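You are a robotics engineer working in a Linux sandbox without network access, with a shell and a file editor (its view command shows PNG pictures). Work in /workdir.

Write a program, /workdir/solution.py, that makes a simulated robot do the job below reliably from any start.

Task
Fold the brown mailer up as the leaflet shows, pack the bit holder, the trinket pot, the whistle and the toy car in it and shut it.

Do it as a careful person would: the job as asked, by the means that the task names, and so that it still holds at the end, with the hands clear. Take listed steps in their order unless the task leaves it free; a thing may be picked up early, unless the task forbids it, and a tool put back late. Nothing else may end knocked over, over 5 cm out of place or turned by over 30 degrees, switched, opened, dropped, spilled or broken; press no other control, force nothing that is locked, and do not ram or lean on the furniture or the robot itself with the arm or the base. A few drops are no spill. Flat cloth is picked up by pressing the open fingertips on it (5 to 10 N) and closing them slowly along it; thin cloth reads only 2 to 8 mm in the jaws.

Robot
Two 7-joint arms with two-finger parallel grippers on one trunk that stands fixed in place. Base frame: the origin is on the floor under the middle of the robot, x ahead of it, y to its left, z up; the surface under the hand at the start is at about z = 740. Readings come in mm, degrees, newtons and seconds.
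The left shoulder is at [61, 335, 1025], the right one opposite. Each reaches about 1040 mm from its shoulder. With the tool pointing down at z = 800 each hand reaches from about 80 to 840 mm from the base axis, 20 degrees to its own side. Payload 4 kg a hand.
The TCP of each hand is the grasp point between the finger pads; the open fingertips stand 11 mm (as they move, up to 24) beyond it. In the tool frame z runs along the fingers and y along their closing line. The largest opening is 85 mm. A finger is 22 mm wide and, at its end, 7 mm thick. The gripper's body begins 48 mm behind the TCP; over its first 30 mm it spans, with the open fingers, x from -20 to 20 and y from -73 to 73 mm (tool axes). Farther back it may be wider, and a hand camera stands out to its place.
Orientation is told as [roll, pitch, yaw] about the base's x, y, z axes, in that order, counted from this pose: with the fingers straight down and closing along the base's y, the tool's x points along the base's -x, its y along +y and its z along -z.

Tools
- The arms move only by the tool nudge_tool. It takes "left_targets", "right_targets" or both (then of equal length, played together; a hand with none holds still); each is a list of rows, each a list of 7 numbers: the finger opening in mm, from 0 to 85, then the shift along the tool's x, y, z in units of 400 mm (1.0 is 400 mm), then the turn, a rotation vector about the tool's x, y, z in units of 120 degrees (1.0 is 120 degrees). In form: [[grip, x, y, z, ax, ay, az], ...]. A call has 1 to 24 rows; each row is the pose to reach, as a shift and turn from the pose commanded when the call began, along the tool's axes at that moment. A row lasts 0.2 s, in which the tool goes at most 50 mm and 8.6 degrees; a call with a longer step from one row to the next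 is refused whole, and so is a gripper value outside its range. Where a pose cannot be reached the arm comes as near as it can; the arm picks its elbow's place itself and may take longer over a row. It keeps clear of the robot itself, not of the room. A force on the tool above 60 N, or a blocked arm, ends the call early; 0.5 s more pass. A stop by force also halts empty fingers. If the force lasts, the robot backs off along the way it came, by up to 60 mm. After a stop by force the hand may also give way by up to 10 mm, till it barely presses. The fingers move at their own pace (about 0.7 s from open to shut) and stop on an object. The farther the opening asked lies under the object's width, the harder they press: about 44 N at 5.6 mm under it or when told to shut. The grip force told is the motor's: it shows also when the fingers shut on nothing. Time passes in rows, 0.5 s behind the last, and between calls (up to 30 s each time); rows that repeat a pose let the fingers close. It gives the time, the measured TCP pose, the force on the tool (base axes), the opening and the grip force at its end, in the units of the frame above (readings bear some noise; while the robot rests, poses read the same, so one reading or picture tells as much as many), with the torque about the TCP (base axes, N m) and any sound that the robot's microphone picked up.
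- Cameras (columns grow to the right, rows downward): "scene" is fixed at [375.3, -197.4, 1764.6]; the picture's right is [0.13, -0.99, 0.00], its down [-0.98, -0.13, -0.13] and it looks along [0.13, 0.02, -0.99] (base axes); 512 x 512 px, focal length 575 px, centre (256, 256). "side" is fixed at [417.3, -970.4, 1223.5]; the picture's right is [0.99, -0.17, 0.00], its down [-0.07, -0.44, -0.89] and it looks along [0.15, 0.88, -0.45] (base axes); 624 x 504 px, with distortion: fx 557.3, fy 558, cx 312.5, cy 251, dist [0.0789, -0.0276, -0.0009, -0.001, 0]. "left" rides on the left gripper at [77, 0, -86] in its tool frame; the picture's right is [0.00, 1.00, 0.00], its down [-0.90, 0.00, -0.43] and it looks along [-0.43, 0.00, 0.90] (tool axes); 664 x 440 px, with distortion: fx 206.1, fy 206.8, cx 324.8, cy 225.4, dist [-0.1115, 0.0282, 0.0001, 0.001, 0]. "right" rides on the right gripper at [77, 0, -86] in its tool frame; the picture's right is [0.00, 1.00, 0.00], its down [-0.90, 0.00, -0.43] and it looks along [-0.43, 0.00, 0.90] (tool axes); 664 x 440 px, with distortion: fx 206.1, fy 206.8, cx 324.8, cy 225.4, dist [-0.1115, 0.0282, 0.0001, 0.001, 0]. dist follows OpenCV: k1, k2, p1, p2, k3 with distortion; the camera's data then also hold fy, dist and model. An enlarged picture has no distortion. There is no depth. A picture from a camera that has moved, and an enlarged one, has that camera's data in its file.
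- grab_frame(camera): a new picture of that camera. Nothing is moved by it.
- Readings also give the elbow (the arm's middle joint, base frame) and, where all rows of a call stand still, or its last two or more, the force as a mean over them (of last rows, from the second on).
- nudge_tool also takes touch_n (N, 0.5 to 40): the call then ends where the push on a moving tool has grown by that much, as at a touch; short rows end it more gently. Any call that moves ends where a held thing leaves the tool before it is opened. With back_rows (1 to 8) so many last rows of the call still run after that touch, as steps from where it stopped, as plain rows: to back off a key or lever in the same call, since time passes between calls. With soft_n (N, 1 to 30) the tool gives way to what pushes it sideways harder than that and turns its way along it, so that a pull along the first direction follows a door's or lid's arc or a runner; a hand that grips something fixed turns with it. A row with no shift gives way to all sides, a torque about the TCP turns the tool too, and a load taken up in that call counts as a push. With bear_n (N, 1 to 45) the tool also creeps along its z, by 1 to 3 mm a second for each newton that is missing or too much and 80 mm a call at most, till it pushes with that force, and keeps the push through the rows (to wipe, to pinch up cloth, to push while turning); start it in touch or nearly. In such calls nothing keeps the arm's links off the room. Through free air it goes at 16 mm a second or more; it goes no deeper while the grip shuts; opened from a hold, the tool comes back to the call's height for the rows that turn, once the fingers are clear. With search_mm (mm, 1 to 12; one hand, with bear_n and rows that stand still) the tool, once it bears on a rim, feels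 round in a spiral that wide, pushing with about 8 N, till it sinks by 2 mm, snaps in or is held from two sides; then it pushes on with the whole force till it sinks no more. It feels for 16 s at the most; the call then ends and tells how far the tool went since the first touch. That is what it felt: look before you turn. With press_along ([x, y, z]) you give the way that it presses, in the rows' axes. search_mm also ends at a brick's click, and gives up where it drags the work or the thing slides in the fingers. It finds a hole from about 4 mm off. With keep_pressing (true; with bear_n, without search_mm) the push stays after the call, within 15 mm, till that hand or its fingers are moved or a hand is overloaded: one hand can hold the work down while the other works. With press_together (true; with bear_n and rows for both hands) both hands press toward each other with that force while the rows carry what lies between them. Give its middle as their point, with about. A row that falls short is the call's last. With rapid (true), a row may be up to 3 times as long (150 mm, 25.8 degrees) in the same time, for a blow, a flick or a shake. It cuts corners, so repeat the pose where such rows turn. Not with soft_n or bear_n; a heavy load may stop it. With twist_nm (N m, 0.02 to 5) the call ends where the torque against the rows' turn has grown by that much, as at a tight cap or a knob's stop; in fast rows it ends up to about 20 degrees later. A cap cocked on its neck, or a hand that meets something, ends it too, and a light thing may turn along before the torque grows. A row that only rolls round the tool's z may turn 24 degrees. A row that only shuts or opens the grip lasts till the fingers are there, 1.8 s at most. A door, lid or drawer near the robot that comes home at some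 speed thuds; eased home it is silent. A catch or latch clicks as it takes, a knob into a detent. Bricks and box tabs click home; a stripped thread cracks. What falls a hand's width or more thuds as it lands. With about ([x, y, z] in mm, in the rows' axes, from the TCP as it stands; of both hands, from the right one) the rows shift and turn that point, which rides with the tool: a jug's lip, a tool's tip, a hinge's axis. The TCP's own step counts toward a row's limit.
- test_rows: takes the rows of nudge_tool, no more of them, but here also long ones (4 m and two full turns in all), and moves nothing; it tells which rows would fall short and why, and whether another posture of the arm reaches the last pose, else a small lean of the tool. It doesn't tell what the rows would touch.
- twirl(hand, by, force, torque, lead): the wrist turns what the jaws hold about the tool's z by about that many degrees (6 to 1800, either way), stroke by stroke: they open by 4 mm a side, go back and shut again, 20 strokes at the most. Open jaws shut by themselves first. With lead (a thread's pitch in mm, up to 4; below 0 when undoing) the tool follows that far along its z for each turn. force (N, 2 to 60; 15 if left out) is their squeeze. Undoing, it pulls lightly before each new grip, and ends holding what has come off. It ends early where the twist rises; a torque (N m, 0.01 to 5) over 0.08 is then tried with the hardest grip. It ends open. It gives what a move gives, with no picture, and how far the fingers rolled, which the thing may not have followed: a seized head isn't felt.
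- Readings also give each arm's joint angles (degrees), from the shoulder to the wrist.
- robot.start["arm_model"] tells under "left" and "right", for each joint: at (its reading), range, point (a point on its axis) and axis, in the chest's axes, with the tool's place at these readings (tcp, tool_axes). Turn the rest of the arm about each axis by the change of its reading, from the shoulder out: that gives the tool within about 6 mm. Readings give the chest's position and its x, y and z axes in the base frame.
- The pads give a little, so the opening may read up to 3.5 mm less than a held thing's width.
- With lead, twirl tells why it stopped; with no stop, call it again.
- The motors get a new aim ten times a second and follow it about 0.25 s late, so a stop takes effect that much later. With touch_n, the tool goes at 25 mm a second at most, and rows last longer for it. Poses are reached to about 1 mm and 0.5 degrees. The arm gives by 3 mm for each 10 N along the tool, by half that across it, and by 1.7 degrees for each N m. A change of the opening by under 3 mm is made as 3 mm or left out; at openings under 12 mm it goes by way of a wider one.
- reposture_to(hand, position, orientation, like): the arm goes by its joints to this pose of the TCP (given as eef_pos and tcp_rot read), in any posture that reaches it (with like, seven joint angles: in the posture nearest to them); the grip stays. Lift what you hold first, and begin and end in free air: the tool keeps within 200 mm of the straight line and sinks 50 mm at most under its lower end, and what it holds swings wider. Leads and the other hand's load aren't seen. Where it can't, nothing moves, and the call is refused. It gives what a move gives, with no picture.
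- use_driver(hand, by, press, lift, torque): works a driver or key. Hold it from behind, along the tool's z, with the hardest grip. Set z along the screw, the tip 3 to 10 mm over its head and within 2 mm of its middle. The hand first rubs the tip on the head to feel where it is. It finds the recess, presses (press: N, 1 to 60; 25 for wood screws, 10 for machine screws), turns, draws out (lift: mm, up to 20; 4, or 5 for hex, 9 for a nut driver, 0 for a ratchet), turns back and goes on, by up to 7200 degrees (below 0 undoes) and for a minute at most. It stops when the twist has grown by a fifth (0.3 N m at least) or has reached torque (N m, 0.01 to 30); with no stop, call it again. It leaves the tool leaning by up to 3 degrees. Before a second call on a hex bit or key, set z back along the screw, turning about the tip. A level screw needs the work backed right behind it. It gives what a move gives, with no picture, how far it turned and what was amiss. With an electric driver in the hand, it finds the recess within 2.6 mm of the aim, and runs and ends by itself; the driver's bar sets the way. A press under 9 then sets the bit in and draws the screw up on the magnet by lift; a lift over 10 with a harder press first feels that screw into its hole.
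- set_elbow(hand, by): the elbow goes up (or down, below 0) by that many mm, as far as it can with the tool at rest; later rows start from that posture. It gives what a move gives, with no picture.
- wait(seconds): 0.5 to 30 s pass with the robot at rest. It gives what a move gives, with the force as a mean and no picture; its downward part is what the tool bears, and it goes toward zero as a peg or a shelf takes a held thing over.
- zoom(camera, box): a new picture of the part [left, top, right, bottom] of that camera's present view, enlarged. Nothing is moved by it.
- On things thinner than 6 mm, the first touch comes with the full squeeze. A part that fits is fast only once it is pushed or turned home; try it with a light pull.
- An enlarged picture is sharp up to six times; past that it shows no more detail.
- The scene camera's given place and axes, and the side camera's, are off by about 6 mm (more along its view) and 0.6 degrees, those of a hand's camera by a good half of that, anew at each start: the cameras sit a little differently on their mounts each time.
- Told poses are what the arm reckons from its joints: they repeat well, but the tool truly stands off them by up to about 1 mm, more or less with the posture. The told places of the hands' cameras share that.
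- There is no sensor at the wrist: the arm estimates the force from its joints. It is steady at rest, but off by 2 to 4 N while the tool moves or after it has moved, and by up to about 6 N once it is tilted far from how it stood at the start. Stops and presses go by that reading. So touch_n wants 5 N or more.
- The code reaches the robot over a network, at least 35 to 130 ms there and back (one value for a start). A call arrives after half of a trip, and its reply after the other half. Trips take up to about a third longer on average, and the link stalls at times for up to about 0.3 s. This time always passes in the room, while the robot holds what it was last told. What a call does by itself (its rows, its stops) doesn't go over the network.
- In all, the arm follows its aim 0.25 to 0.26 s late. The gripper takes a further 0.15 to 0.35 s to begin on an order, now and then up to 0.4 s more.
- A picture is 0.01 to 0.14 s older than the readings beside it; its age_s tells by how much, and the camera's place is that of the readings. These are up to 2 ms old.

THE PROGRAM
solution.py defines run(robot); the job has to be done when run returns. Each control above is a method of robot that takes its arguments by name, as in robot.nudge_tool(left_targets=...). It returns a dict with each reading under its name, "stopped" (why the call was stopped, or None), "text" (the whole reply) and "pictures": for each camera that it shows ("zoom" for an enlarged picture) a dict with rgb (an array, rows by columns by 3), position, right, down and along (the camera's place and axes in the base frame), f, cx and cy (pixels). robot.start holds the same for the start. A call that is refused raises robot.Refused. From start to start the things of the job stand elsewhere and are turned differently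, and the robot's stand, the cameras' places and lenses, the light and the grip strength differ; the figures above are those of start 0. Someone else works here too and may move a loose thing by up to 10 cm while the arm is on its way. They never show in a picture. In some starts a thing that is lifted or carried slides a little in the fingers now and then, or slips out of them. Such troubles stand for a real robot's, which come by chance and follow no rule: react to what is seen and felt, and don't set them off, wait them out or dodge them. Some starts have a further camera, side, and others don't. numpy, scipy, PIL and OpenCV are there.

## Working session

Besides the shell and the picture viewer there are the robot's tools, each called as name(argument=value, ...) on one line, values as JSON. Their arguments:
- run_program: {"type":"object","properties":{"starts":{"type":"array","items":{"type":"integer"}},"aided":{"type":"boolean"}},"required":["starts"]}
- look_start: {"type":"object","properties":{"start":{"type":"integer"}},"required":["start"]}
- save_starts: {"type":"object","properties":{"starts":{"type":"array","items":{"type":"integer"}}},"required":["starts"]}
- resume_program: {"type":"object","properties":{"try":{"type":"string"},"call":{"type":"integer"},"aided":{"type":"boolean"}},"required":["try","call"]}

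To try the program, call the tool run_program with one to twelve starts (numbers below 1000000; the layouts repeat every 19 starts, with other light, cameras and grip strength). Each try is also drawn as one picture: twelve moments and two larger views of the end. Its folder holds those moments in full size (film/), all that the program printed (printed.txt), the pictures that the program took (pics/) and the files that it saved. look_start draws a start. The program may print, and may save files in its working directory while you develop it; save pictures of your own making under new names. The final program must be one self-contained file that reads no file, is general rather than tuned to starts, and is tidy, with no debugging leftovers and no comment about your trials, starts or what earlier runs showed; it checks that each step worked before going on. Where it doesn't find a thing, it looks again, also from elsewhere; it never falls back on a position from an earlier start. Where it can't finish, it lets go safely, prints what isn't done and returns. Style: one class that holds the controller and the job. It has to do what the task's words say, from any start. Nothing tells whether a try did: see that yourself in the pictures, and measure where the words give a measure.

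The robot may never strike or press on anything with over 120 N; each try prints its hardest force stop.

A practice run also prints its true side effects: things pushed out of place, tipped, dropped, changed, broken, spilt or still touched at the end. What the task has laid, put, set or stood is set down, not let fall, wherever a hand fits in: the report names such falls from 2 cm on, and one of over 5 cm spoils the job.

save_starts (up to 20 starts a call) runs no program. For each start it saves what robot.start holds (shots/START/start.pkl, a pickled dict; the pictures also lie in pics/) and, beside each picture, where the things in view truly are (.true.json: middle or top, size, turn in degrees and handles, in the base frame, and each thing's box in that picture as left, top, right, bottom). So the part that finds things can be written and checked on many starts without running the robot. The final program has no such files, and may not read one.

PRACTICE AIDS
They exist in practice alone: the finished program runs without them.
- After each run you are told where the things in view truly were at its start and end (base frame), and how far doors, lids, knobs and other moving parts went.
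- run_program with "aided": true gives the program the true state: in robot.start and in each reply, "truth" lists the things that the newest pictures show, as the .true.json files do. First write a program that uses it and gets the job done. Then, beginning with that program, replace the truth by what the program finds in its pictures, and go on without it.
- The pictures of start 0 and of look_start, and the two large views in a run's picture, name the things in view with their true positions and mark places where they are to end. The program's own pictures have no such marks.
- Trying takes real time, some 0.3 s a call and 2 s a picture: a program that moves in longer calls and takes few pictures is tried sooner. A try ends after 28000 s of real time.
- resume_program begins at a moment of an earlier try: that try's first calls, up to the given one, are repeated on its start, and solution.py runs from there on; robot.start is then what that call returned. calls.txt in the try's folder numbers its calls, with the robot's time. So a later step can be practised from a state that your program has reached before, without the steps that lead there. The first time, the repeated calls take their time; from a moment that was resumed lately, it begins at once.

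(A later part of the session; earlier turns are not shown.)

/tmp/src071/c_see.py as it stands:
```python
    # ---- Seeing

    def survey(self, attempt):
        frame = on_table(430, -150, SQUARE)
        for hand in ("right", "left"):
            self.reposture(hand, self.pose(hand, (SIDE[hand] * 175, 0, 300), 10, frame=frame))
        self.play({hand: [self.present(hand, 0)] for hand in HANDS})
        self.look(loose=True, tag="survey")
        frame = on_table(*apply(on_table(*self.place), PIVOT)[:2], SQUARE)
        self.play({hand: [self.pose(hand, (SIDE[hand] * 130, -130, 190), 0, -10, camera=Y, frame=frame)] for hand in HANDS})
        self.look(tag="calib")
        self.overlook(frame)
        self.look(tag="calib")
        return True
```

```bash
cd /workdir; ls; wc -l src/*.py; cat src/build.sh; cat src/a_head.py; cat src/b_arm.py
```

```text
dev
pics
runs
shots
solution.py
src
start0
  295 src/a_head.py
  167 src/b_arm.py
  212 src/c_see.py
  583 src/d_job.py
   92 src/z_dev.py
 1349 total
#!/bin/bash
# build.sh CLASS [file with MAIN]   |   build.sh final
cd /workdir/src
if [ "$1" = final ]; then cat a_head.py b_arm.py c_see.py d_job.py > ../solution.py; exit; fi
cat a_head.py b_arm.py c_see.py d_job.py z_dev.py > ../solution.py
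echo "CLASS=$1" >> ../solution.py
if [ -n "$2" ]; then cat $2 >> ../solution.py; else echo "def MAIN(s): s.work()" >> ../solution.py; fi
"""Fold the brown mailer as the leaflet shows, pack the four things in it and shut it.

Places on the mailer are given in its own frame: the origin lies on the table under the middle of
its base, x runs along the base to the right, y toward the lid and z up. Millimetres and degrees.
"""
from contextlib import contextmanager, suppress
from functools import partial

import cv2
import numpy as np
from scipy import ndimage, optimize
from scipy.spatial.transform import Rotation

HANDS = ("left", "right")
SIDE = {"left": -1, "right": 1}
OTHER = {"left": "right", "right": "left"}
X, Y, Z = np.eye(3)
TOOL_DOWN = np.diag([-1.0, 1.0, -1.0])
POSTURE = {"left": [80, 40, 60, 100, -55, 55, 90], "right": [-5, 38, -20, 100, 10, 50, 80]}
SIDE_GIVE = 0.5  # mm by which an arm gives sideways for each newton

TABLE = 740.0
CARD = 2.8
SQUARE = -90.0  # the mailer's yaw with its lid away from the robot
HALF_DEPTH, WALL, LID = 61.4, 58.0, 119.6
RIM = WALL + CARD / 2
PIVOT = (0, 58, 0)  # middle of the smallest circle round the flat blank
LOCKED, SPRUNG = (89.5, 83, 96), (51, 43, 62)  # a side's three creases with its tabs in their slots, and let go
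LIFTED = 20  # from this angle on, a finger gets behind a panel
UPRIGHT = 87  # the angle of the front and back walls at which a side rolls in best
CARRY = 88.0  # height of the fingertips at which a thing clears the walls

TRAY = [(-120, -75), (120, -75), (120, 75), (-120, 75), (-120, -75)]  # outlines with the pale side on their left
LEAFLET = [(0, 200), (0, -200)]

# A tint is log(red / green) + i log(blue / green), counted from that of the flat blank.
BACKGROUND = (-0.15 + 0.24j, 0, 0.1 - 0.14j)
THINGS = {  # tint, width in the jaws, place in the mailer (x, y) and the hand's yaw there
    "bit holder": (-0.7 - 0.25j, 26, (-50, -1), 0),
    "trinket pot": (0.1 + 0.44j, 40, (0, 33), -90),
    "whistle": (0.26 - 0.42j, 24, (0, -24), -90),
    "toy car": (0.9 + 0.3j, 24, (51, -1), 0),
}

CHANCE, DOUBTFUL, GOOD = 0.15, 0.33, 0.45  # mean agreement between the model's edges and a picture's


# ---- Geometry

def sin(degrees):
    return np.sin(np.radians(degrees))


def cos(degrees):
    return np.cos(np.radians(degrees))


def wrap(degrees, period=360):
    return (degrees + period / 2) % period - period / 2


def turn(axis, degrees):
    x, y, z = axis
    cross = np.array([[0, -z, y], [z, 0, -x], [-y, x, 0]])
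    return np.eye(3) + sin(degrees) * cross + (1 - cos(degrees)) * cross @ cross


def rigid(rotation, shift):
    matrix = np.eye(4)
    matrix[:3, :3], matrix[:3, 3] = rotation, shift
    return matrix


def apply(matrix, points):
    return np.asarray(points, float) @ matrix[:3, :3].T + matrix[:3, 3]


def on_table(x, y, yaw):
    return rigid(turn(Z, yaw), (x, y, TABLE))


def inside(outline, points, margin=0):
    """Which points lie within a convex outline, at least that far from its sides."""
    corners = np.asarray(outline, float) @ (1, 1j)
    sides = np.roll(corners, -1) - corners
    sense = np.sign(np.sum(corners.conj() * sides).imag)
    offsets = (points[:, :2] @ (1, 1j))[:, None] - corners
    return np.all(sense * (offsets * sides.conj() / abs(sides)).imag > margin, axis=1)


def finger_reach(opening):
    """How far the fingertips stand beyond the TCP."""
    return np.sqrt(57.15 ** 2 - (opening / 2 - 5.9) ** 2) - 32.85


# ---- The mailer's shape

def blank():
    """The panels of the flat blank: parent, a point of the crease, the way out from it, outline."""
    def mirrored(*half):
        return [*half, *[(-x, y) for x, y in half[::-1]]]

    panels = {
        "base": (None, (0, 0), (0, 0), mirrored((97.5, -61.4), (97.5, 61.4))),
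        "front": ("base", (0, -61.4), (0, -1), mirrored((95, -61.4), (95, -119.4))),
        "back": ("base", (0, 61.4), (0, 1), mirrored((95, 61.4), (95, 119.4))),
        "lid": ("back", (0, 119.4), (0, 1), mirrored((87.5, 119.4), (87.5, 239))),
        "tuck": ("lid", (0, 239), (0, 1), mirrored((82, 239), (82, 271), (78, 282), (71, 288), (62, 290))),
    }
    ear = [(95, 64.5), (152, 64.5), (152, 101.5), (128, 114.5), (95, 117)]
    wing = [(87.5, 122), (97.5, 124), (111.5, 135), (124.5, 152), (135.5, 171), (135.5, 214), (87.5, 232)]
    for hand, s in SIDE.items():
        for name, parent, x, outline in (
                ("wing", "lid", 87.5, wing),
                ("back ear", "back", 95, ear),
                ("front ear", "front", 95, [(u, -v) for u, v in ear]),
                ("outer", "base", 98.3, [(98.3, -62.5), (156.2, -62.5), (156.2, 62.5), (98.3, 62.5)]),
                ("top", hand + " outer", 156.2, [(156.2, -58), (163.1, -58), (163.1, 58), (156.2, 58)]),
                ("inner", hand + " top", 163.1, [(163.1, -58), (218.5, -56), (218.5, 56), (163.1, 58)])):
            panels[f"{hand} {name}"] = (parent, (s * x, 0), (s, 0), [(s * u, v) for u, v in outline])
    return panels


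def edge_marks(panels):
    """Points along all cuts, creases and slots of the flat blank: panel number, place and direction."""
    lines = []
    for number, (parent, _, _, outline) in enumerate(panels.values()):
        corners = outline + outline[:1] * (parent is None)
        lines += [(number, start, end, 4) for start, end in zip(corners, corners[1:])]
    for x in (-91.6, 91.6):
        for y in (-32.45, 32.45):
            corners = [(x + 2.3 * u, y + 13.15 * v) for u, v in ((-1, -1), (-1, 1), (1, 1), (1, -1), (-1, -1))]
            lines += [(0, start, end, 1.5) for start, end in zip(corners, corners[1:])]
    marks = []
    for number, start, end, pitch in lines:
        way = np.subtract(end, start)
        count = int(np.ceil(np.hypot(*way) / pitch))
        marks += [(number, (*(start + way * (k + 0.5) / count), CARD / 2), (*way / np.hypot(*way), 0))
                  for k in range(count)]
    return [np.array(column) for column in zip(*marks)]


def side_angles(hand, *angles):
    return {f"{hand} {name}": angle for name, angle in zip(("outer", "top", "inner"), angles)}


PANELS = blank()
MARK_PANEL, MARK_PLACE, MARK_WAY = edge_marks(PANELS)


def fold(angles, frame=np.eye(4)):
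    """Where each panel of the flat blank goes when its creases stand at these angles."""
    moves = {}
    for name, (parent, point, out, _) in PANELS.items():
        crease = np.array([*point, CARD / 2])
        rotation = turn((out[1], -out[0], 0), angles.get(name, 0))
        moves[name] = moves.get(parent, frame) @ rigid(rotation, crease - rotation @ crease)
    return moves


def moved_by(name, creases):
    """Whether the panel moves when one of these creases is folded."""
    return name is not None and (name in creases or moved_by(PANELS[name][0], creases))


def folded_marks(moves):
    """The places and directions of the edge marks with the panels moved like that."""
    matrices = np.array(list(moves.values()))[MARK_PANEL]
    places, ways = (np.einsum("nij,nj->ni", matrices[:, :3, :3], flat) for flat in (MARK_PLACE, MARK_WAY))
    return places + matrices[:, :3, 3], ways


def screens_of(moves):
    return [(moves[name], panel[3]) for name, panel in PANELS.items()]


# ---- Pictures. A view is a picture with its camera's data; a pixel is the number column + i * row.

def project(view, points):
    x, y, depth = np.moveaxis((points - view["position"]) @ view["axes"], -1, 0)
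    return view["centre"] + view["f"] * (x + 1j * y) / np.maximum(depth, 1e-3)


def in_picture(view, pixels, border=4):
    rows, columns = view["rgb"].shape[:2]
    return (abs(pixels.real - columns / 2) < columns / 2 - border) & (abs(pixels.imag - rows / 2) < rows / 2 - border)


def unhidden(view, points, screens):
    """Which points the camera sees past flat convex screens, each given as (frame, outline)."""
    seen = np.ones(len(points), bool)
    distance = np.linalg.norm(points - view["position"], axis=1)
    for frame, outline in screens:
        eye, local = (apply(np.linalg.inv(frame), where) - CARD / 2 * Z for where in (view["position"], points))
        part = eye[2] / (eye[2] - local[:, 2] + 1e-9)
        crossing = (part > 0) & ((1 - part) * distance > 2)
        seen[crossing] &= ~inside(outline, eye + part[crossing, None] * (local[crossing] - eye), -0.5)
    return seen


def blur(image, sigma):
    if np.iscomplexobj(image):
        return blur(image.real.copy(), sigma) + 1j * blur(image.imag.copy(), sigma)
    return cv2.GaussianBlur(image, None, sigma)


def edge_field(rgb, scale):
    """How clear an edge runs through each pixel (the size) and twice its direction (the angle)."""
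    image = blur(np.log(rgb.astype(np.float32) + 12), 0.7)
    slope = cv2.Sobel(image, -1, 0, 1) - 1j * cv2.Sobel(image, -1, 1, 0)
    power = blur(np.sum(abs(slope) ** 2, axis=2), 3 * scale)
    return blur(np.sum(slope ** 2, axis=2), scale) / (power + 3 * np.percentile(power[rgb.any(axis=2)], 25))


def agreement(view, field, points, ways):
    """For each point, how well the picture shows an edge there that runs the given way."""
    pixels = project(view, points)
    way = project(view, points + ways) - pixels
    edge = ndimage.map_coordinates(field, [pixels.imag, pixels.real], order=1)
    return (edge * (way.conj() / (abs(way) + 0.05)) ** 2).real


def tint_of(rgb):
    red, green, blue = np.moveaxis(np.log(rgb.astype(np.float32) + 8), -1, 0)
    return red - green + 1j * (blue - green)


def from_above(view, middle, reach, pitch, height):
    """The picture redrawn as a map of a level plane (columns along x, rows along y), and the part of it in sight."""
    steps = np.arange(-reach, reach + pitch / 2, pitch)
    x, y = np.meshgrid(middle[0] + steps, middle[1] + steps)
    points = np.dstack([x, y, np.full_like(x, TABLE + height)])
    pixels = project(view, points).astype(np.complex64)
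    source = blur(view["rgb"], max(0.3, 0.4 * pitch * view["scale"]))
    clear = unhidden(view, points[::4, ::4].reshape(-1, 3), view["screens"]).reshape(points[::4, ::4].shape[:2])
    shown = in_picture(view, pixels) & clear.repeat(4, 0).repeat(4, 1)[:len(steps), :len(steps)]
    return cv2.remap(source, pixels.real.copy(), pixels.imag.copy(), cv2.INTER_LINEAR), shown


def match(field, places, ways, yaws, half, power):
    """For each yaw and shift, how well a pattern of marks fits a map of directions with cells of 3 mm."""
    field = np.dstack([field.real, field.imag]).astype(np.float32)
    votes = []
    for yaw in yaws:
        spin = np.exp(1j * np.radians(yaw))
        cells, turned = (places * spin + half * (1 + 1j)) / 3, (ways * spin) ** power
        pattern = np.zeros((2 * half // 3 + 1,) * 2 + (2,), np.float32)
        np.add.at(pattern, (np.rint(cells.imag).astype(int), np.rint(cells.real).astype(int)),
                  np.column_stack([turned.real, turned.imag]))
        votes.append(cv2.matchTemplate(field, pattern, cv2.TM_CCORR))
    return np.array(votes)


def peak(votes, middle, reach, yaws):
    index, row, column = np.unravel_index(np.argmax(votes), votes.shape)
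    return middle + 3 * np.array([column, row]) - reach, yaws[index]


def find_pale(views, outline, middle, reach, height):
    """Points along the outline of something paler than the table, or None if it is not in sight."""
    corners = np.array(outline) @ (1, 1j)
    sides = [np.linspace(start, end, int(abs(end - start) / 3)) for start, end in zip(corners, corners[1:])]
    places = np.concatenate(sides)
    ways = np.concatenate([1j * np.gradient(side) / abs(side[1] - side[0]) for side in sides])
    half, yaws = 3 * int(abs(places).max() / 3 + 2), np.arange(-40, 41, 2)
    field = 0
    for view in views:
        image, shown = from_above(view, middle, reach + half, 3, height)
        tint = tint_of(image)
        down, across = np.gradient(blur(tint.imag - tint.real, 1))
        field = field + (across + 1j * down) * ndimage.binary_erosion(shown, iterations=3)
    votes = match(field / np.maximum(abs(field), 0.06), places, ways, yaws, half, 1)
    if votes.max() < 70:
        return None
    middle, yaw = peak(votes, middle, reach, yaws)
    return apply(on_table(*middle, yaw), np.column_stack([places.real, places.imag, 0 * places.real]))[:, :2]


class MailerPacker:
    """The controller of both arms and the job that it does."""

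    def __init__(self, robot):
        self.robot = robot
        self.readings = robot.start
        self.aim = {hand: self.tool(hand) for hand in HANDS}
        self.grip = {hand: 85.0 for hand in HANDS}
        self.carrying = False
        self.clicks = 0
        self.lens = {hand: self.camera(robot.start["pictures"][hand], self.into_tool(hand)) for hand in HANDS}
        self.mount = {hand: np.zeros(6) for hand in HANDS}
        self.card_tint = {}
        self.place = np.array([0.0, 0.0, SQUARE])
        self.angles = dict.fromkeys(PANELS, 0.0)
        self.tray = self.leaflet = None

    # ---- Moving the arms. A pose is (TCP position, tool rotation, opening), in the base frame.

    def call(self, control, **arguments):
        reply = getattr(self.robot, control)(**arguments)
        if "left_eef_pos" in reply:
            self.readings = reply
        self.clicks += sum(line.count("click") for line in reply["text"].splitlines() if line.startswith("heard"))
        return reply

    def tool(self, hand):
        rotation = Rotation.from_euler("xyz", self.readings[hand + "_tcp_rot"], degrees=True).as_matrix()
        return np.array(self.readings[hand + "_eef_pos"], float), rotation @ TOOL_DOWN

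    def into_tool(self, hand):
        position, rotation = self.tool(hand)
        return np.linalg.inv(rigid(rotation, position))

    def opening(self, hand):
        return float(np.clip(self.readings[hand + "_width"], 0, 85))

    def force(self, hand):
        return np.array(self.readings[hand + "_contact_force"], float)

    def fingertip(self, hand):
        """The middle of the fingertips in the mailer's frame."""
        position, rotation = self.tool(hand)
        return apply(np.linalg.inv(on_table(*self.place)), position + finger_reach(self.opening(hand)) * rotation[:, 2])

    def pointing(self, at, along, camera, opening=0, edge=(0, 0), frame=None):
        """The pose with the fingertips' middle (or the point `edge` beside it) at `at`."""
        frame = on_table(*self.place) if frame is None else frame
        x = camera - along * (camera @ along)
        x = x / np.linalg.norm(x)
        rotation = frame[:3, :3] @ np.column_stack([x, np.cross(along, x), along])
        return apply(frame, at) - rotation @ [*edge, finger_reach(opening)], rotation, opening

    def pose(self, hand, at, lean=0, back=0, camera=None, **how):
        """Fingers down; the hand leans to its own side and toward the lid, its camera on the inside."""
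        out = SIDE[hand] * X
        along = turn(X, -back) @ (-out * sin(lean) - Z * cos(lean))
        return self.pointing(at, along, -out if camera is None else camera, **how)

    def behind(self, hand, at, face, gap=0, **how):
        """The pose in which the shut fingertips stand `gap` off a panel whose outer normal is `face`."""
        rotation = on_table(*self.place)[:3, :3].T @ self.pose(hand, at, **how)[1]
        thickness = np.abs(face @ rotation[:, :2]) @ [11, 7]
        return self.pose(hand, at + face * (CARD / 2 + thickness + gap), **how)

    def shifted(self, pose, by):
        return pose[0] + on_table(*self.place)[:3, :3] @ by, *pose[1:]

    def present(self, hand, opening=None):
        return *self.aim[hand], self.grip[hand] if opening is None else opening

    def rows(self, paths, step, swing):
        """Cut the hands' paths into rows of equal count that are short enough."""
        rows = {hand: [] for hand in paths}
        last = {hand: self.aim[hand] for hand in paths}
        for index in range(max(map(len, paths.values()))):
            goal = {hand: path[min(index, len(path) - 1)] for hand, path in paths.items()}
            shift = {hand: goal[hand][0] - last[hand][0] for hand in paths}
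            twist = {hand: Rotation.from_matrix(last[hand][1].T @ goal[hand][1]) for hand in paths}
            need = max(max(np.linalg.norm(shift[hand]) / step, np.degrees(twist[hand].magnitude()) / swing)
                       for hand in paths)
            count = max(1, int(np.ceil(need - 1e-6)))
            for hand in paths:
                for part in np.arange(1, count + 1) / count:
                    rotation = Rotation.from_rotvec(twist[hand].as_rotvec() * part).as_matrix()
                    rows[hand].append((last[hand][0] + shift[hand] * part, last[hand][1] @ rotation, goal[hand][2]))
            last = goal
        return rows

    def play(self, paths, step=45, swing=8, dwell=0, **options):
        """Move the hands through their poses together. Returns False where a touch ended the move."""
        paths = {hand: list(path) for hand, path in paths.items()}
        paths = {hand: path + path[-1:] * dwell for hand, path in paths.items()}
        for _ in range(12):
            rows = self.rows(paths, step, swing)
            total = len(next(iter(rows.values())))
            count = int(np.ceil(total / np.ceil(total / 24)))
            targets = {}
            for hand in rows:
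                position, rotation = self.aim[hand]
                targets[hand + "_targets"] = [
                    [float(opening), *(rotation.T @ (p - position) / 400).tolist(),
                     *(Rotation.from_matrix(rotation.T @ r).as_rotvec(degrees=True) / 120).tolist()]
                    for p, r, opening in rows[hand][:count]]
            reply = self.call("nudge_tool", **targets, **options)
            stop = reply["stopped"]
            short = any(words in reply["text"] for words in ("out of reach", "short by", "would meet"))
            for hand in rows:
                position, rotation, self.grip[hand] = rows[hand][count - 1]
                self.aim[hand] = self.tool(hand) if stop or short or "bear_n" in options else (position, rotation)
            if short:
                raise RuntimeError("a pose is out of reach")
            if stop and "left the tool" in stop and not self.carrying:
                count = int(stop.partition("row ")[2].split()[0].strip(":,.;")) - 1 if "row " in stop else 0
            elif stop and "touch_n" in options and "left the tool" not in stop:
                return False
            elif stop:
                raise RuntimeError(stop)
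            if count >= total:
                return True
            paths = {hand: path[count:] for hand, path in rows.items()}
        raise RuntimeError("the move is stopped again and again")

    def move(self, hand, *poses, **how):
        return self.play({hand: poses}, **how)

    def approach(self, hand, *poses, **how):
        """Move through free air and take the pose that is reached as the new zero of the aim."""
        self.move(hand, *poses, **how)
        self.aim[hand] = self.tool(hand)

    def rise(self, hand, height):
        self.approach(hand, self.shifted(self.present(hand), height * Z))

    def press(self, paths, force, **how):
        """Follow the paths while bearing straight down."""
        down = self.aim[next(iter(paths))][1].T @ -Z
        self.play(paths, bear_n=force, press_along=down.tolist(), **how)

    def reposture(self, hand, pose):
        """Go to a pose in free air, with the elbow in its working place."""
        orientation = Rotation.from_matrix(pose[1] @ TOOL_DOWN).as_euler("xyz", degrees=True)
        self.call("reposture_to", hand=hand, position=pose[0].tolist(), orientation=orientation.tolist(),
                  like=POSTURE[hand])
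        self.aim[hand] = self.tool(hand)

    def beside(self, hand, **how):
        """The waiting pose beside the mailer, from which the hand's camera sees it."""
        return self.pose(hand, (SIDE[hand] * 200, -15, 165), 20, **how)

    def mend_posture(self, hand):
        """Undo a flipped wrist, and keep the left elbow away from whatever stands at that end of the table."""
        drift = np.subtract(self.readings[hand + "_joint angles"], POSTURE[hand])
        if abs(drift[4]) > 75 or hand == "left" and drift[2] < -18:
            self.reposture(hand, self.present(hand))

    def retire(self, *hands):
        """Lift the hands clear and take them to their waiting poses."""
        for hand in hands:
            if np.linalg.norm(self.aim[hand][0] - self.beside(hand)[0]) < 15:
                continue
            if self.fingertip(hand)[2] < 115:
                self.rise(hand, 145 - self.fingertip(hand)[2])
            if self.aim[hand][1][:, 0] @ self.beside(hand)[1][:, 0] < -0.5:
                self.move(hand, self.beside(hand, camera=Y))
            self.approach(hand, self.beside(hand))
            self.mend_posture(hand)

    def pause(self, seconds):
        self.call("wait", seconds=seconds)

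    def let_go(self):
        """Set down what is carried, open the jaws that hold something and draw both hands back."""
        self.aim = {hand: self.tool(hand) for hand in HANDS}
        loaded, self.carrying = self.carrying and self.opening("left") > 10, False
        if loaded:
            self.move("left", self.shifted(self.present("left"), -self.fingertip("left")[2] * Z), step=5, touch_n=8)
        for hand in sorted(HANDS, key=self.opening, reverse=True):
            if self.opening(hand) > self.grip[hand] + 1:
                self.move(hand, self.present(hand, min(85, self.opening(hand) + 20)), dwell=3)
            position, rotation, opening = self.present(hand)
            if self.fingertip(hand)[2] < 160 or opening > 0:
                self.approach(hand, (position - 70 * rotation[:, 2], rotation, opening), step=25)
```

```bash
cd /workdir; cat src/c_see.py
```

```text
    # ---- Seeing the mailer

    @staticmethod
    def camera(picture, frame=np.eye(4)):
        """A picture with its camera's data, told in another frame if one is given."""
        axes = np.column_stack([picture["right"], picture["down"], picture["along"]])
        return {"rgb": picture["rgb"], "f": picture["f"], "centre": picture["cx"] - 0.5 + 1j * (picture["cy"] - 0.5),
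                "position": apply(frame, picture["position"]), "axes": frame[:3, :3] @ axes}

    def snap(self, hand, points=None, margin=0):
        """A view from a hand: all that lies above the gripper in its picture, or enlarged on these points."""
        rows, columns = self.lens[hand]["rgb"].shape[:2]
        box = whole = np.array([0, 0, columns, 0.8 * rows])
        if points is not None:
            points = np.vstack([points + margin * way for way in (X + Y, X - Y, Y - X, -X - Y)])
            pixels = project(self.lens[hand], apply(self.into_tool(hand), points))
            box = np.clip([pixels.real.min(), pixels.imag.min(), pixels.real.max(), pixels.imag.max()], 0, np.tile(whole[2:], 2))
        box = box if min(box[2:] - box[:2]) > 50 else whole
        return self.view_of(self.call("zoom", camera=hand, box=box.astype(int).tolist())["pictures"]["zoom"], hand)

    def view_of(self, picture, hand):
        """Prepare a picture for measuring: its edges, and the grippers that hide a part of it."""
        view = self.camera(picture)
        view.update(hand=hand, told=(view["position"], view["axes"]), screens=[])
        self.remount(view)
        view["scale"] = view["f"] / (view["position"][2] - TABLE - 15)
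        view["sharp"] = edge_field(view["rgb"], max(1.0, 0.9 * view["scale"]))
        view["soft"] = blur(view["sharp"], 1.8 * view["scale"]) * 2
        for holder in HANDS:
            position, rotation = self.tool(holder)
            tip, wide = finger_reach(self.opening(holder)) + 3, self.opening(holder) / 2 + 12
            outline = [(wide, tip), (max(wide + 20, 68), -55), (50, -200)]
            outline += [(-y, z) for y, z in outline[::-1]]
            view["screens"] += [(rigid(rotation[:, [1, 2, 0]], position + x * rotation[:, 0]), outline) for x in (-16, 14)]
        return view

    def remount(self, view):
        """Correct a camera's told place by what is known of how it sits on its mount."""
        position, axes = view["told"]
        error = self.mount[view["hand"]]
        view["position"] = position + axes @ error[:3]
        view["axes"] = axes @ Rotation.from_rotvec(error[3:] / 300).as_matrix()

    def locked(self, hand):
        return self.angles[hand + " outer"] > 78 and self.angles[hand + " top"] + self.angles[hand + " inner"] > 140

    def lid_slope(self):
        return self.angles["back"] + self.angles["lid"]

    def seen_marks(self, view, moves):
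        places = folded_marks(moves)[0]
        return in_picture(view, project(view, places)) & unhidden(view, places, screens_of(moves) + view["screens"])

    def evidence(self, views, angles, field="soft"):
        """How strongly the views speak for the mailer with these angles, and the number of marks in sight."""
        moves = fold(angles, on_table(*self.place))
        places, ways = folded_marks(moves)
        marks = [(view, self.seen_marks(view, moves)) for view in views]
        scores = np.concatenate([agreement(view, view[field], places[seen], ways[seen]) for view, seen in marks])
        return np.sum(scores - CHANCE), len(scores)

    def quality(self, views):
        total, count = self.evidence(views, self.angles, "sharp")
        return total / max(count, 150)

    def search(self, views, reach, swing, unsure=()):
        """The best of all places and yaws round the present ones, by the level edges on the table and at the rim."""
        places, ways = folded_marks(fold(self.angles))
        known = (abs(ways[:, 2]) < 0.1) & ~np.array([moved_by(name, unsure) for name in PANELS])[MARK_PANEL]
        moves = fold(self.angles, on_table(*self.place))
        known &= np.any([unhidden(view, folded_marks(moves)[0], screens_of(moves)) for view in views], axis=0)
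        half = 3 * int(np.max(np.hypot(*(places[known & (places[:, 2] < 65)] - PIVOT)[:, :2].T)) / 3 + 2)
        middle, reach = apply(on_table(*self.place), PIVOT)[:2], 3 * (reach // 3)
        yaws = self.place[2] + np.arange(-swing, swing + 1, 1.5)
        votes = 0
        for height in (CARD / 2, RIM):
            marks = known & (abs(places[:, 2] - height) < 4)
            if not marks.any():
                continue
            field = 0
            for view in views:
                image, shown = from_above(view, middle, reach + half, 1.5, height)
                field = field + edge_field(image, 1) * ndimage.binary_erosion(shown, iterations=4)
            flat = (1, 1j, 0)
            votes += match(blur(field, 1.3)[::2, ::2], (places[marks] - PIVOT) @ flat, ways[marks] @ flat, yaws, half, 2)
        middle, yaw = peak(votes, middle, reach, yaws)
        return np.array([*middle - turn(Z, yaw)[:2] @ PIVOT, wrap(yaw)])

    def refine(self, views, creases=(), cameras=False):
        """Lay the model's edges on those of the pictures by small changes of place, angles and camera mounts."""
        for field in ("soft", "sharp"):
            moves = fold(self.angles, on_table(*self.place))
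            seen = [self.seen_marks(view, moves) for view in views]
            place, angles = self.place, dict(self.angles)
            mounts = np.concatenate([self.mount[hand] for hand in HANDS])

            def misfit(change):
                self.place = place + change[:3] * (1, 1, 0.5)
                self.angles = {**angles, **{name: angles[name] + by for name, by in zip(creases, change[3:])}}
                cost = 0.1 * np.sum(change[3:3 + len(creases)] ** 2)
                if cameras:
                    self.mount = dict(zip(HANDS, np.split(mounts + change[-12:], 2)))
                    cost += 0.3 * np.sum((mounts + change[-12:]) ** 2)
                places, ways = folded_marks(fold(self.angles, on_table(*self.place)))
                for view, marks in zip(views, seen):
                    self.remount(view)
                    cost -= agreement(view, view[field], places[marks], ways[marks]).sum()
                return cost / 30

            start = np.zeros(3 + len(creases) + 12 * cameras)
            misfit(optimize.minimize(misfit, start, method="L-BFGS-B", options={"eps": 0.02, "ftol": 1e-5, "maxiter": 60}).x)

    def scan(self, views, angles, name, span):
        """The angles with one crease turned, within the span, to where the views speak for it most."""
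        trials = [{**angles, name: angle} for angle in np.arange(span[0], span[1] + 1, 3.0)]
        return max(trials, key=lambda trial: self.evidence(views, trial)[0] - 0.15 * abs(trial[name] - angles[name]))

    def measure(self, views, folded, reach):
        """Fit the model to the views and tell how well it fits. The folded creases may also have sprung back."""
        before, expected = self.angles, {**self.angles, **folded}
        found = []
        for self.place in (self.place, self.search(views, reach, reach // 4, folded)):
            self.angles = expected
            self.refine(views)
            found.append((self.evidence(views, expected, "sharp")[0], self.place))
        self.place = max(found, key=lambda pair: pair[0])[1]
        outcomes = []
        for angles in (expected, before)[:1 + bool(folded)]:
            for name in [*folded] * 2:
                angles = self.scan(views, angles, name, (angles[name] - 15, angles[name] + 15))
            outcomes.append(angles)
        self.angles = max(outcomes, key=lambda angles: self.evidence(views, angles)[0])
        loose = ["lid"] if self.locked("left") and self.locked("right") else ["lid", "front", "back"]
        creases = [name for name in PANELS if name in folded or name in loose and self.angles["back"] > 10]
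        self.refine(views, creases)
        for name in folded:
            low, high = sorted((before[name], expected[name]))
            angles = self.scan(views, {**self.angles, name: expected[name]}, name, (low - 6, high + 12))
            if abs(angles[name] - self.angles[name]) > 6:
                self.angles = angles
                self.refine(views, creases)
        return self.quality(views)

    def snaps(self, angles, margin):
        """A view of the whole mailer from each hand."""
        return [self.snap(hand, folded_marks(fold(angles, on_table(*self.place)))[0], margin) for hand in HANDS]

    def look(self, folded=(), loose=False):
        """Measure where the mailer lies and how far these creases are folded; search wider if it fits badly."""
        folded, before, outcomes = dict(folded), (self.place, self.angles), []
        for reach in (60 if loose else 21, 135):
            self.place, self.angles = before
            views = self.snaps({**self.angles, **folded}, reach * 0.7)
            outcomes.append((self.measure(views, folded, reach), self.place, self.angles, views))
            if outcomes[-1][0] > GOOD:
                break
        quality, self.place, self.angles, views = max(outcomes, key=lambda outcome: outcome[0])
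        if quality < DOUBTFUL:
            self.place, self.angles = before
            raise RuntimeError("the mailer is not seen clearly")
        return views

    def survey(self, attempt):
        """Find the blank, the tray and the leaflet, and learn from the blank how the cameras sit."""
        lookout = np.array([(430, -150), (480, -50), (400, -250)][attempt % 3])
        for hand in ("right", "left"):
            self.reposture(hand, self.pose(hand, (SIDE[hand] * 175, 0, 300), 10, frame=on_table(*lookout, SQUARE)))
        self.play({hand: [self.present(hand, 0)] for hand in HANDS})
        self.mount = {hand: np.zeros(6) for hand in HANDS}
        wide = [self.snap(hand) for hand in HANDS]
        self.place = np.array([*lookout - (PIVOT[1], 0), SQUARE])
        self.place = self.search(wide, 210, 180)
        views = self.snaps(self.angles, 20)
        middle = apply(on_table(*self.place), PIVOT)[:2]
        frame = on_table(*middle, SQUARE)
        self.play({hand: [self.pose(hand, (SIDE[hand] * 130, -130, 190), 0, -10, camera=Y, frame=frame)] for hand in HANDS})
        views += self.snaps(self.angles, 20)
        wide.append(self.snap("left"))
        self.overlook(frame)
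        views += self.snaps(self.angles, 20)
        for _ in range(2):
            self.refine(views, cameras=True)
        if min(self.quality([view]) for view in views) < DOUBTFUL:
            return False
        for view in wide:
            self.remount(view)
        for view in views[-2:]:
            image, shown = from_above(view, middle, 90, 3, CARD)
            self.card_tint[view["hand"]] = tint_of(np.median(image[shown], axis=0))
        self.tray = find_pale(wide, TRAY, middle + (0, 330), 180, 12)
        self.leaflet = find_pale(wide[:2], LEAFLET, middle + (300, 0), 180, 0)
        return self.tray is not None and self.leaflet is not None

    def things_in(self, view, middle, reach):
        """The things that a view shows round a place: for each, the points that it covers and its thickest spot."""
        image, shown = from_above(view, middle, reach, 1, 13)
        tints = np.array([*(tint for tint, *_ in THINGS.values()), *BACKGROUND]) + self.card_tint[view["hand"]]
        nearest = np.argmin(abs(tint_of(image)[..., None] - tints), axis=2)
        found = {}
        for number, name in enumerate(THINGS):
            mask = ndimage.binary_opening(ndimage.binary_closing(shown & (nearest == number)), iterations=2)
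            labels, _ = ndimage.label(ndimage.binary_closing(mask, iterations=3))
            sizes = np.bincount(labels.ravel())
            for label in np.argsort(sizes):
                if 250 < sizes[label] < 3000:
                    points = np.argwhere(labels == label)[:, ::-1] + middle - reach
                    depth = ndimage.distance_transform_edt(labels == label)[labels == label]
                    if np.ptp(points, axis=0).max() < 90 and points[:, 0].max() < self.leaflet[:, 0].min():
                        found[name] = points, np.average(points, axis=0, weights=depth ** 4)
        return found
```

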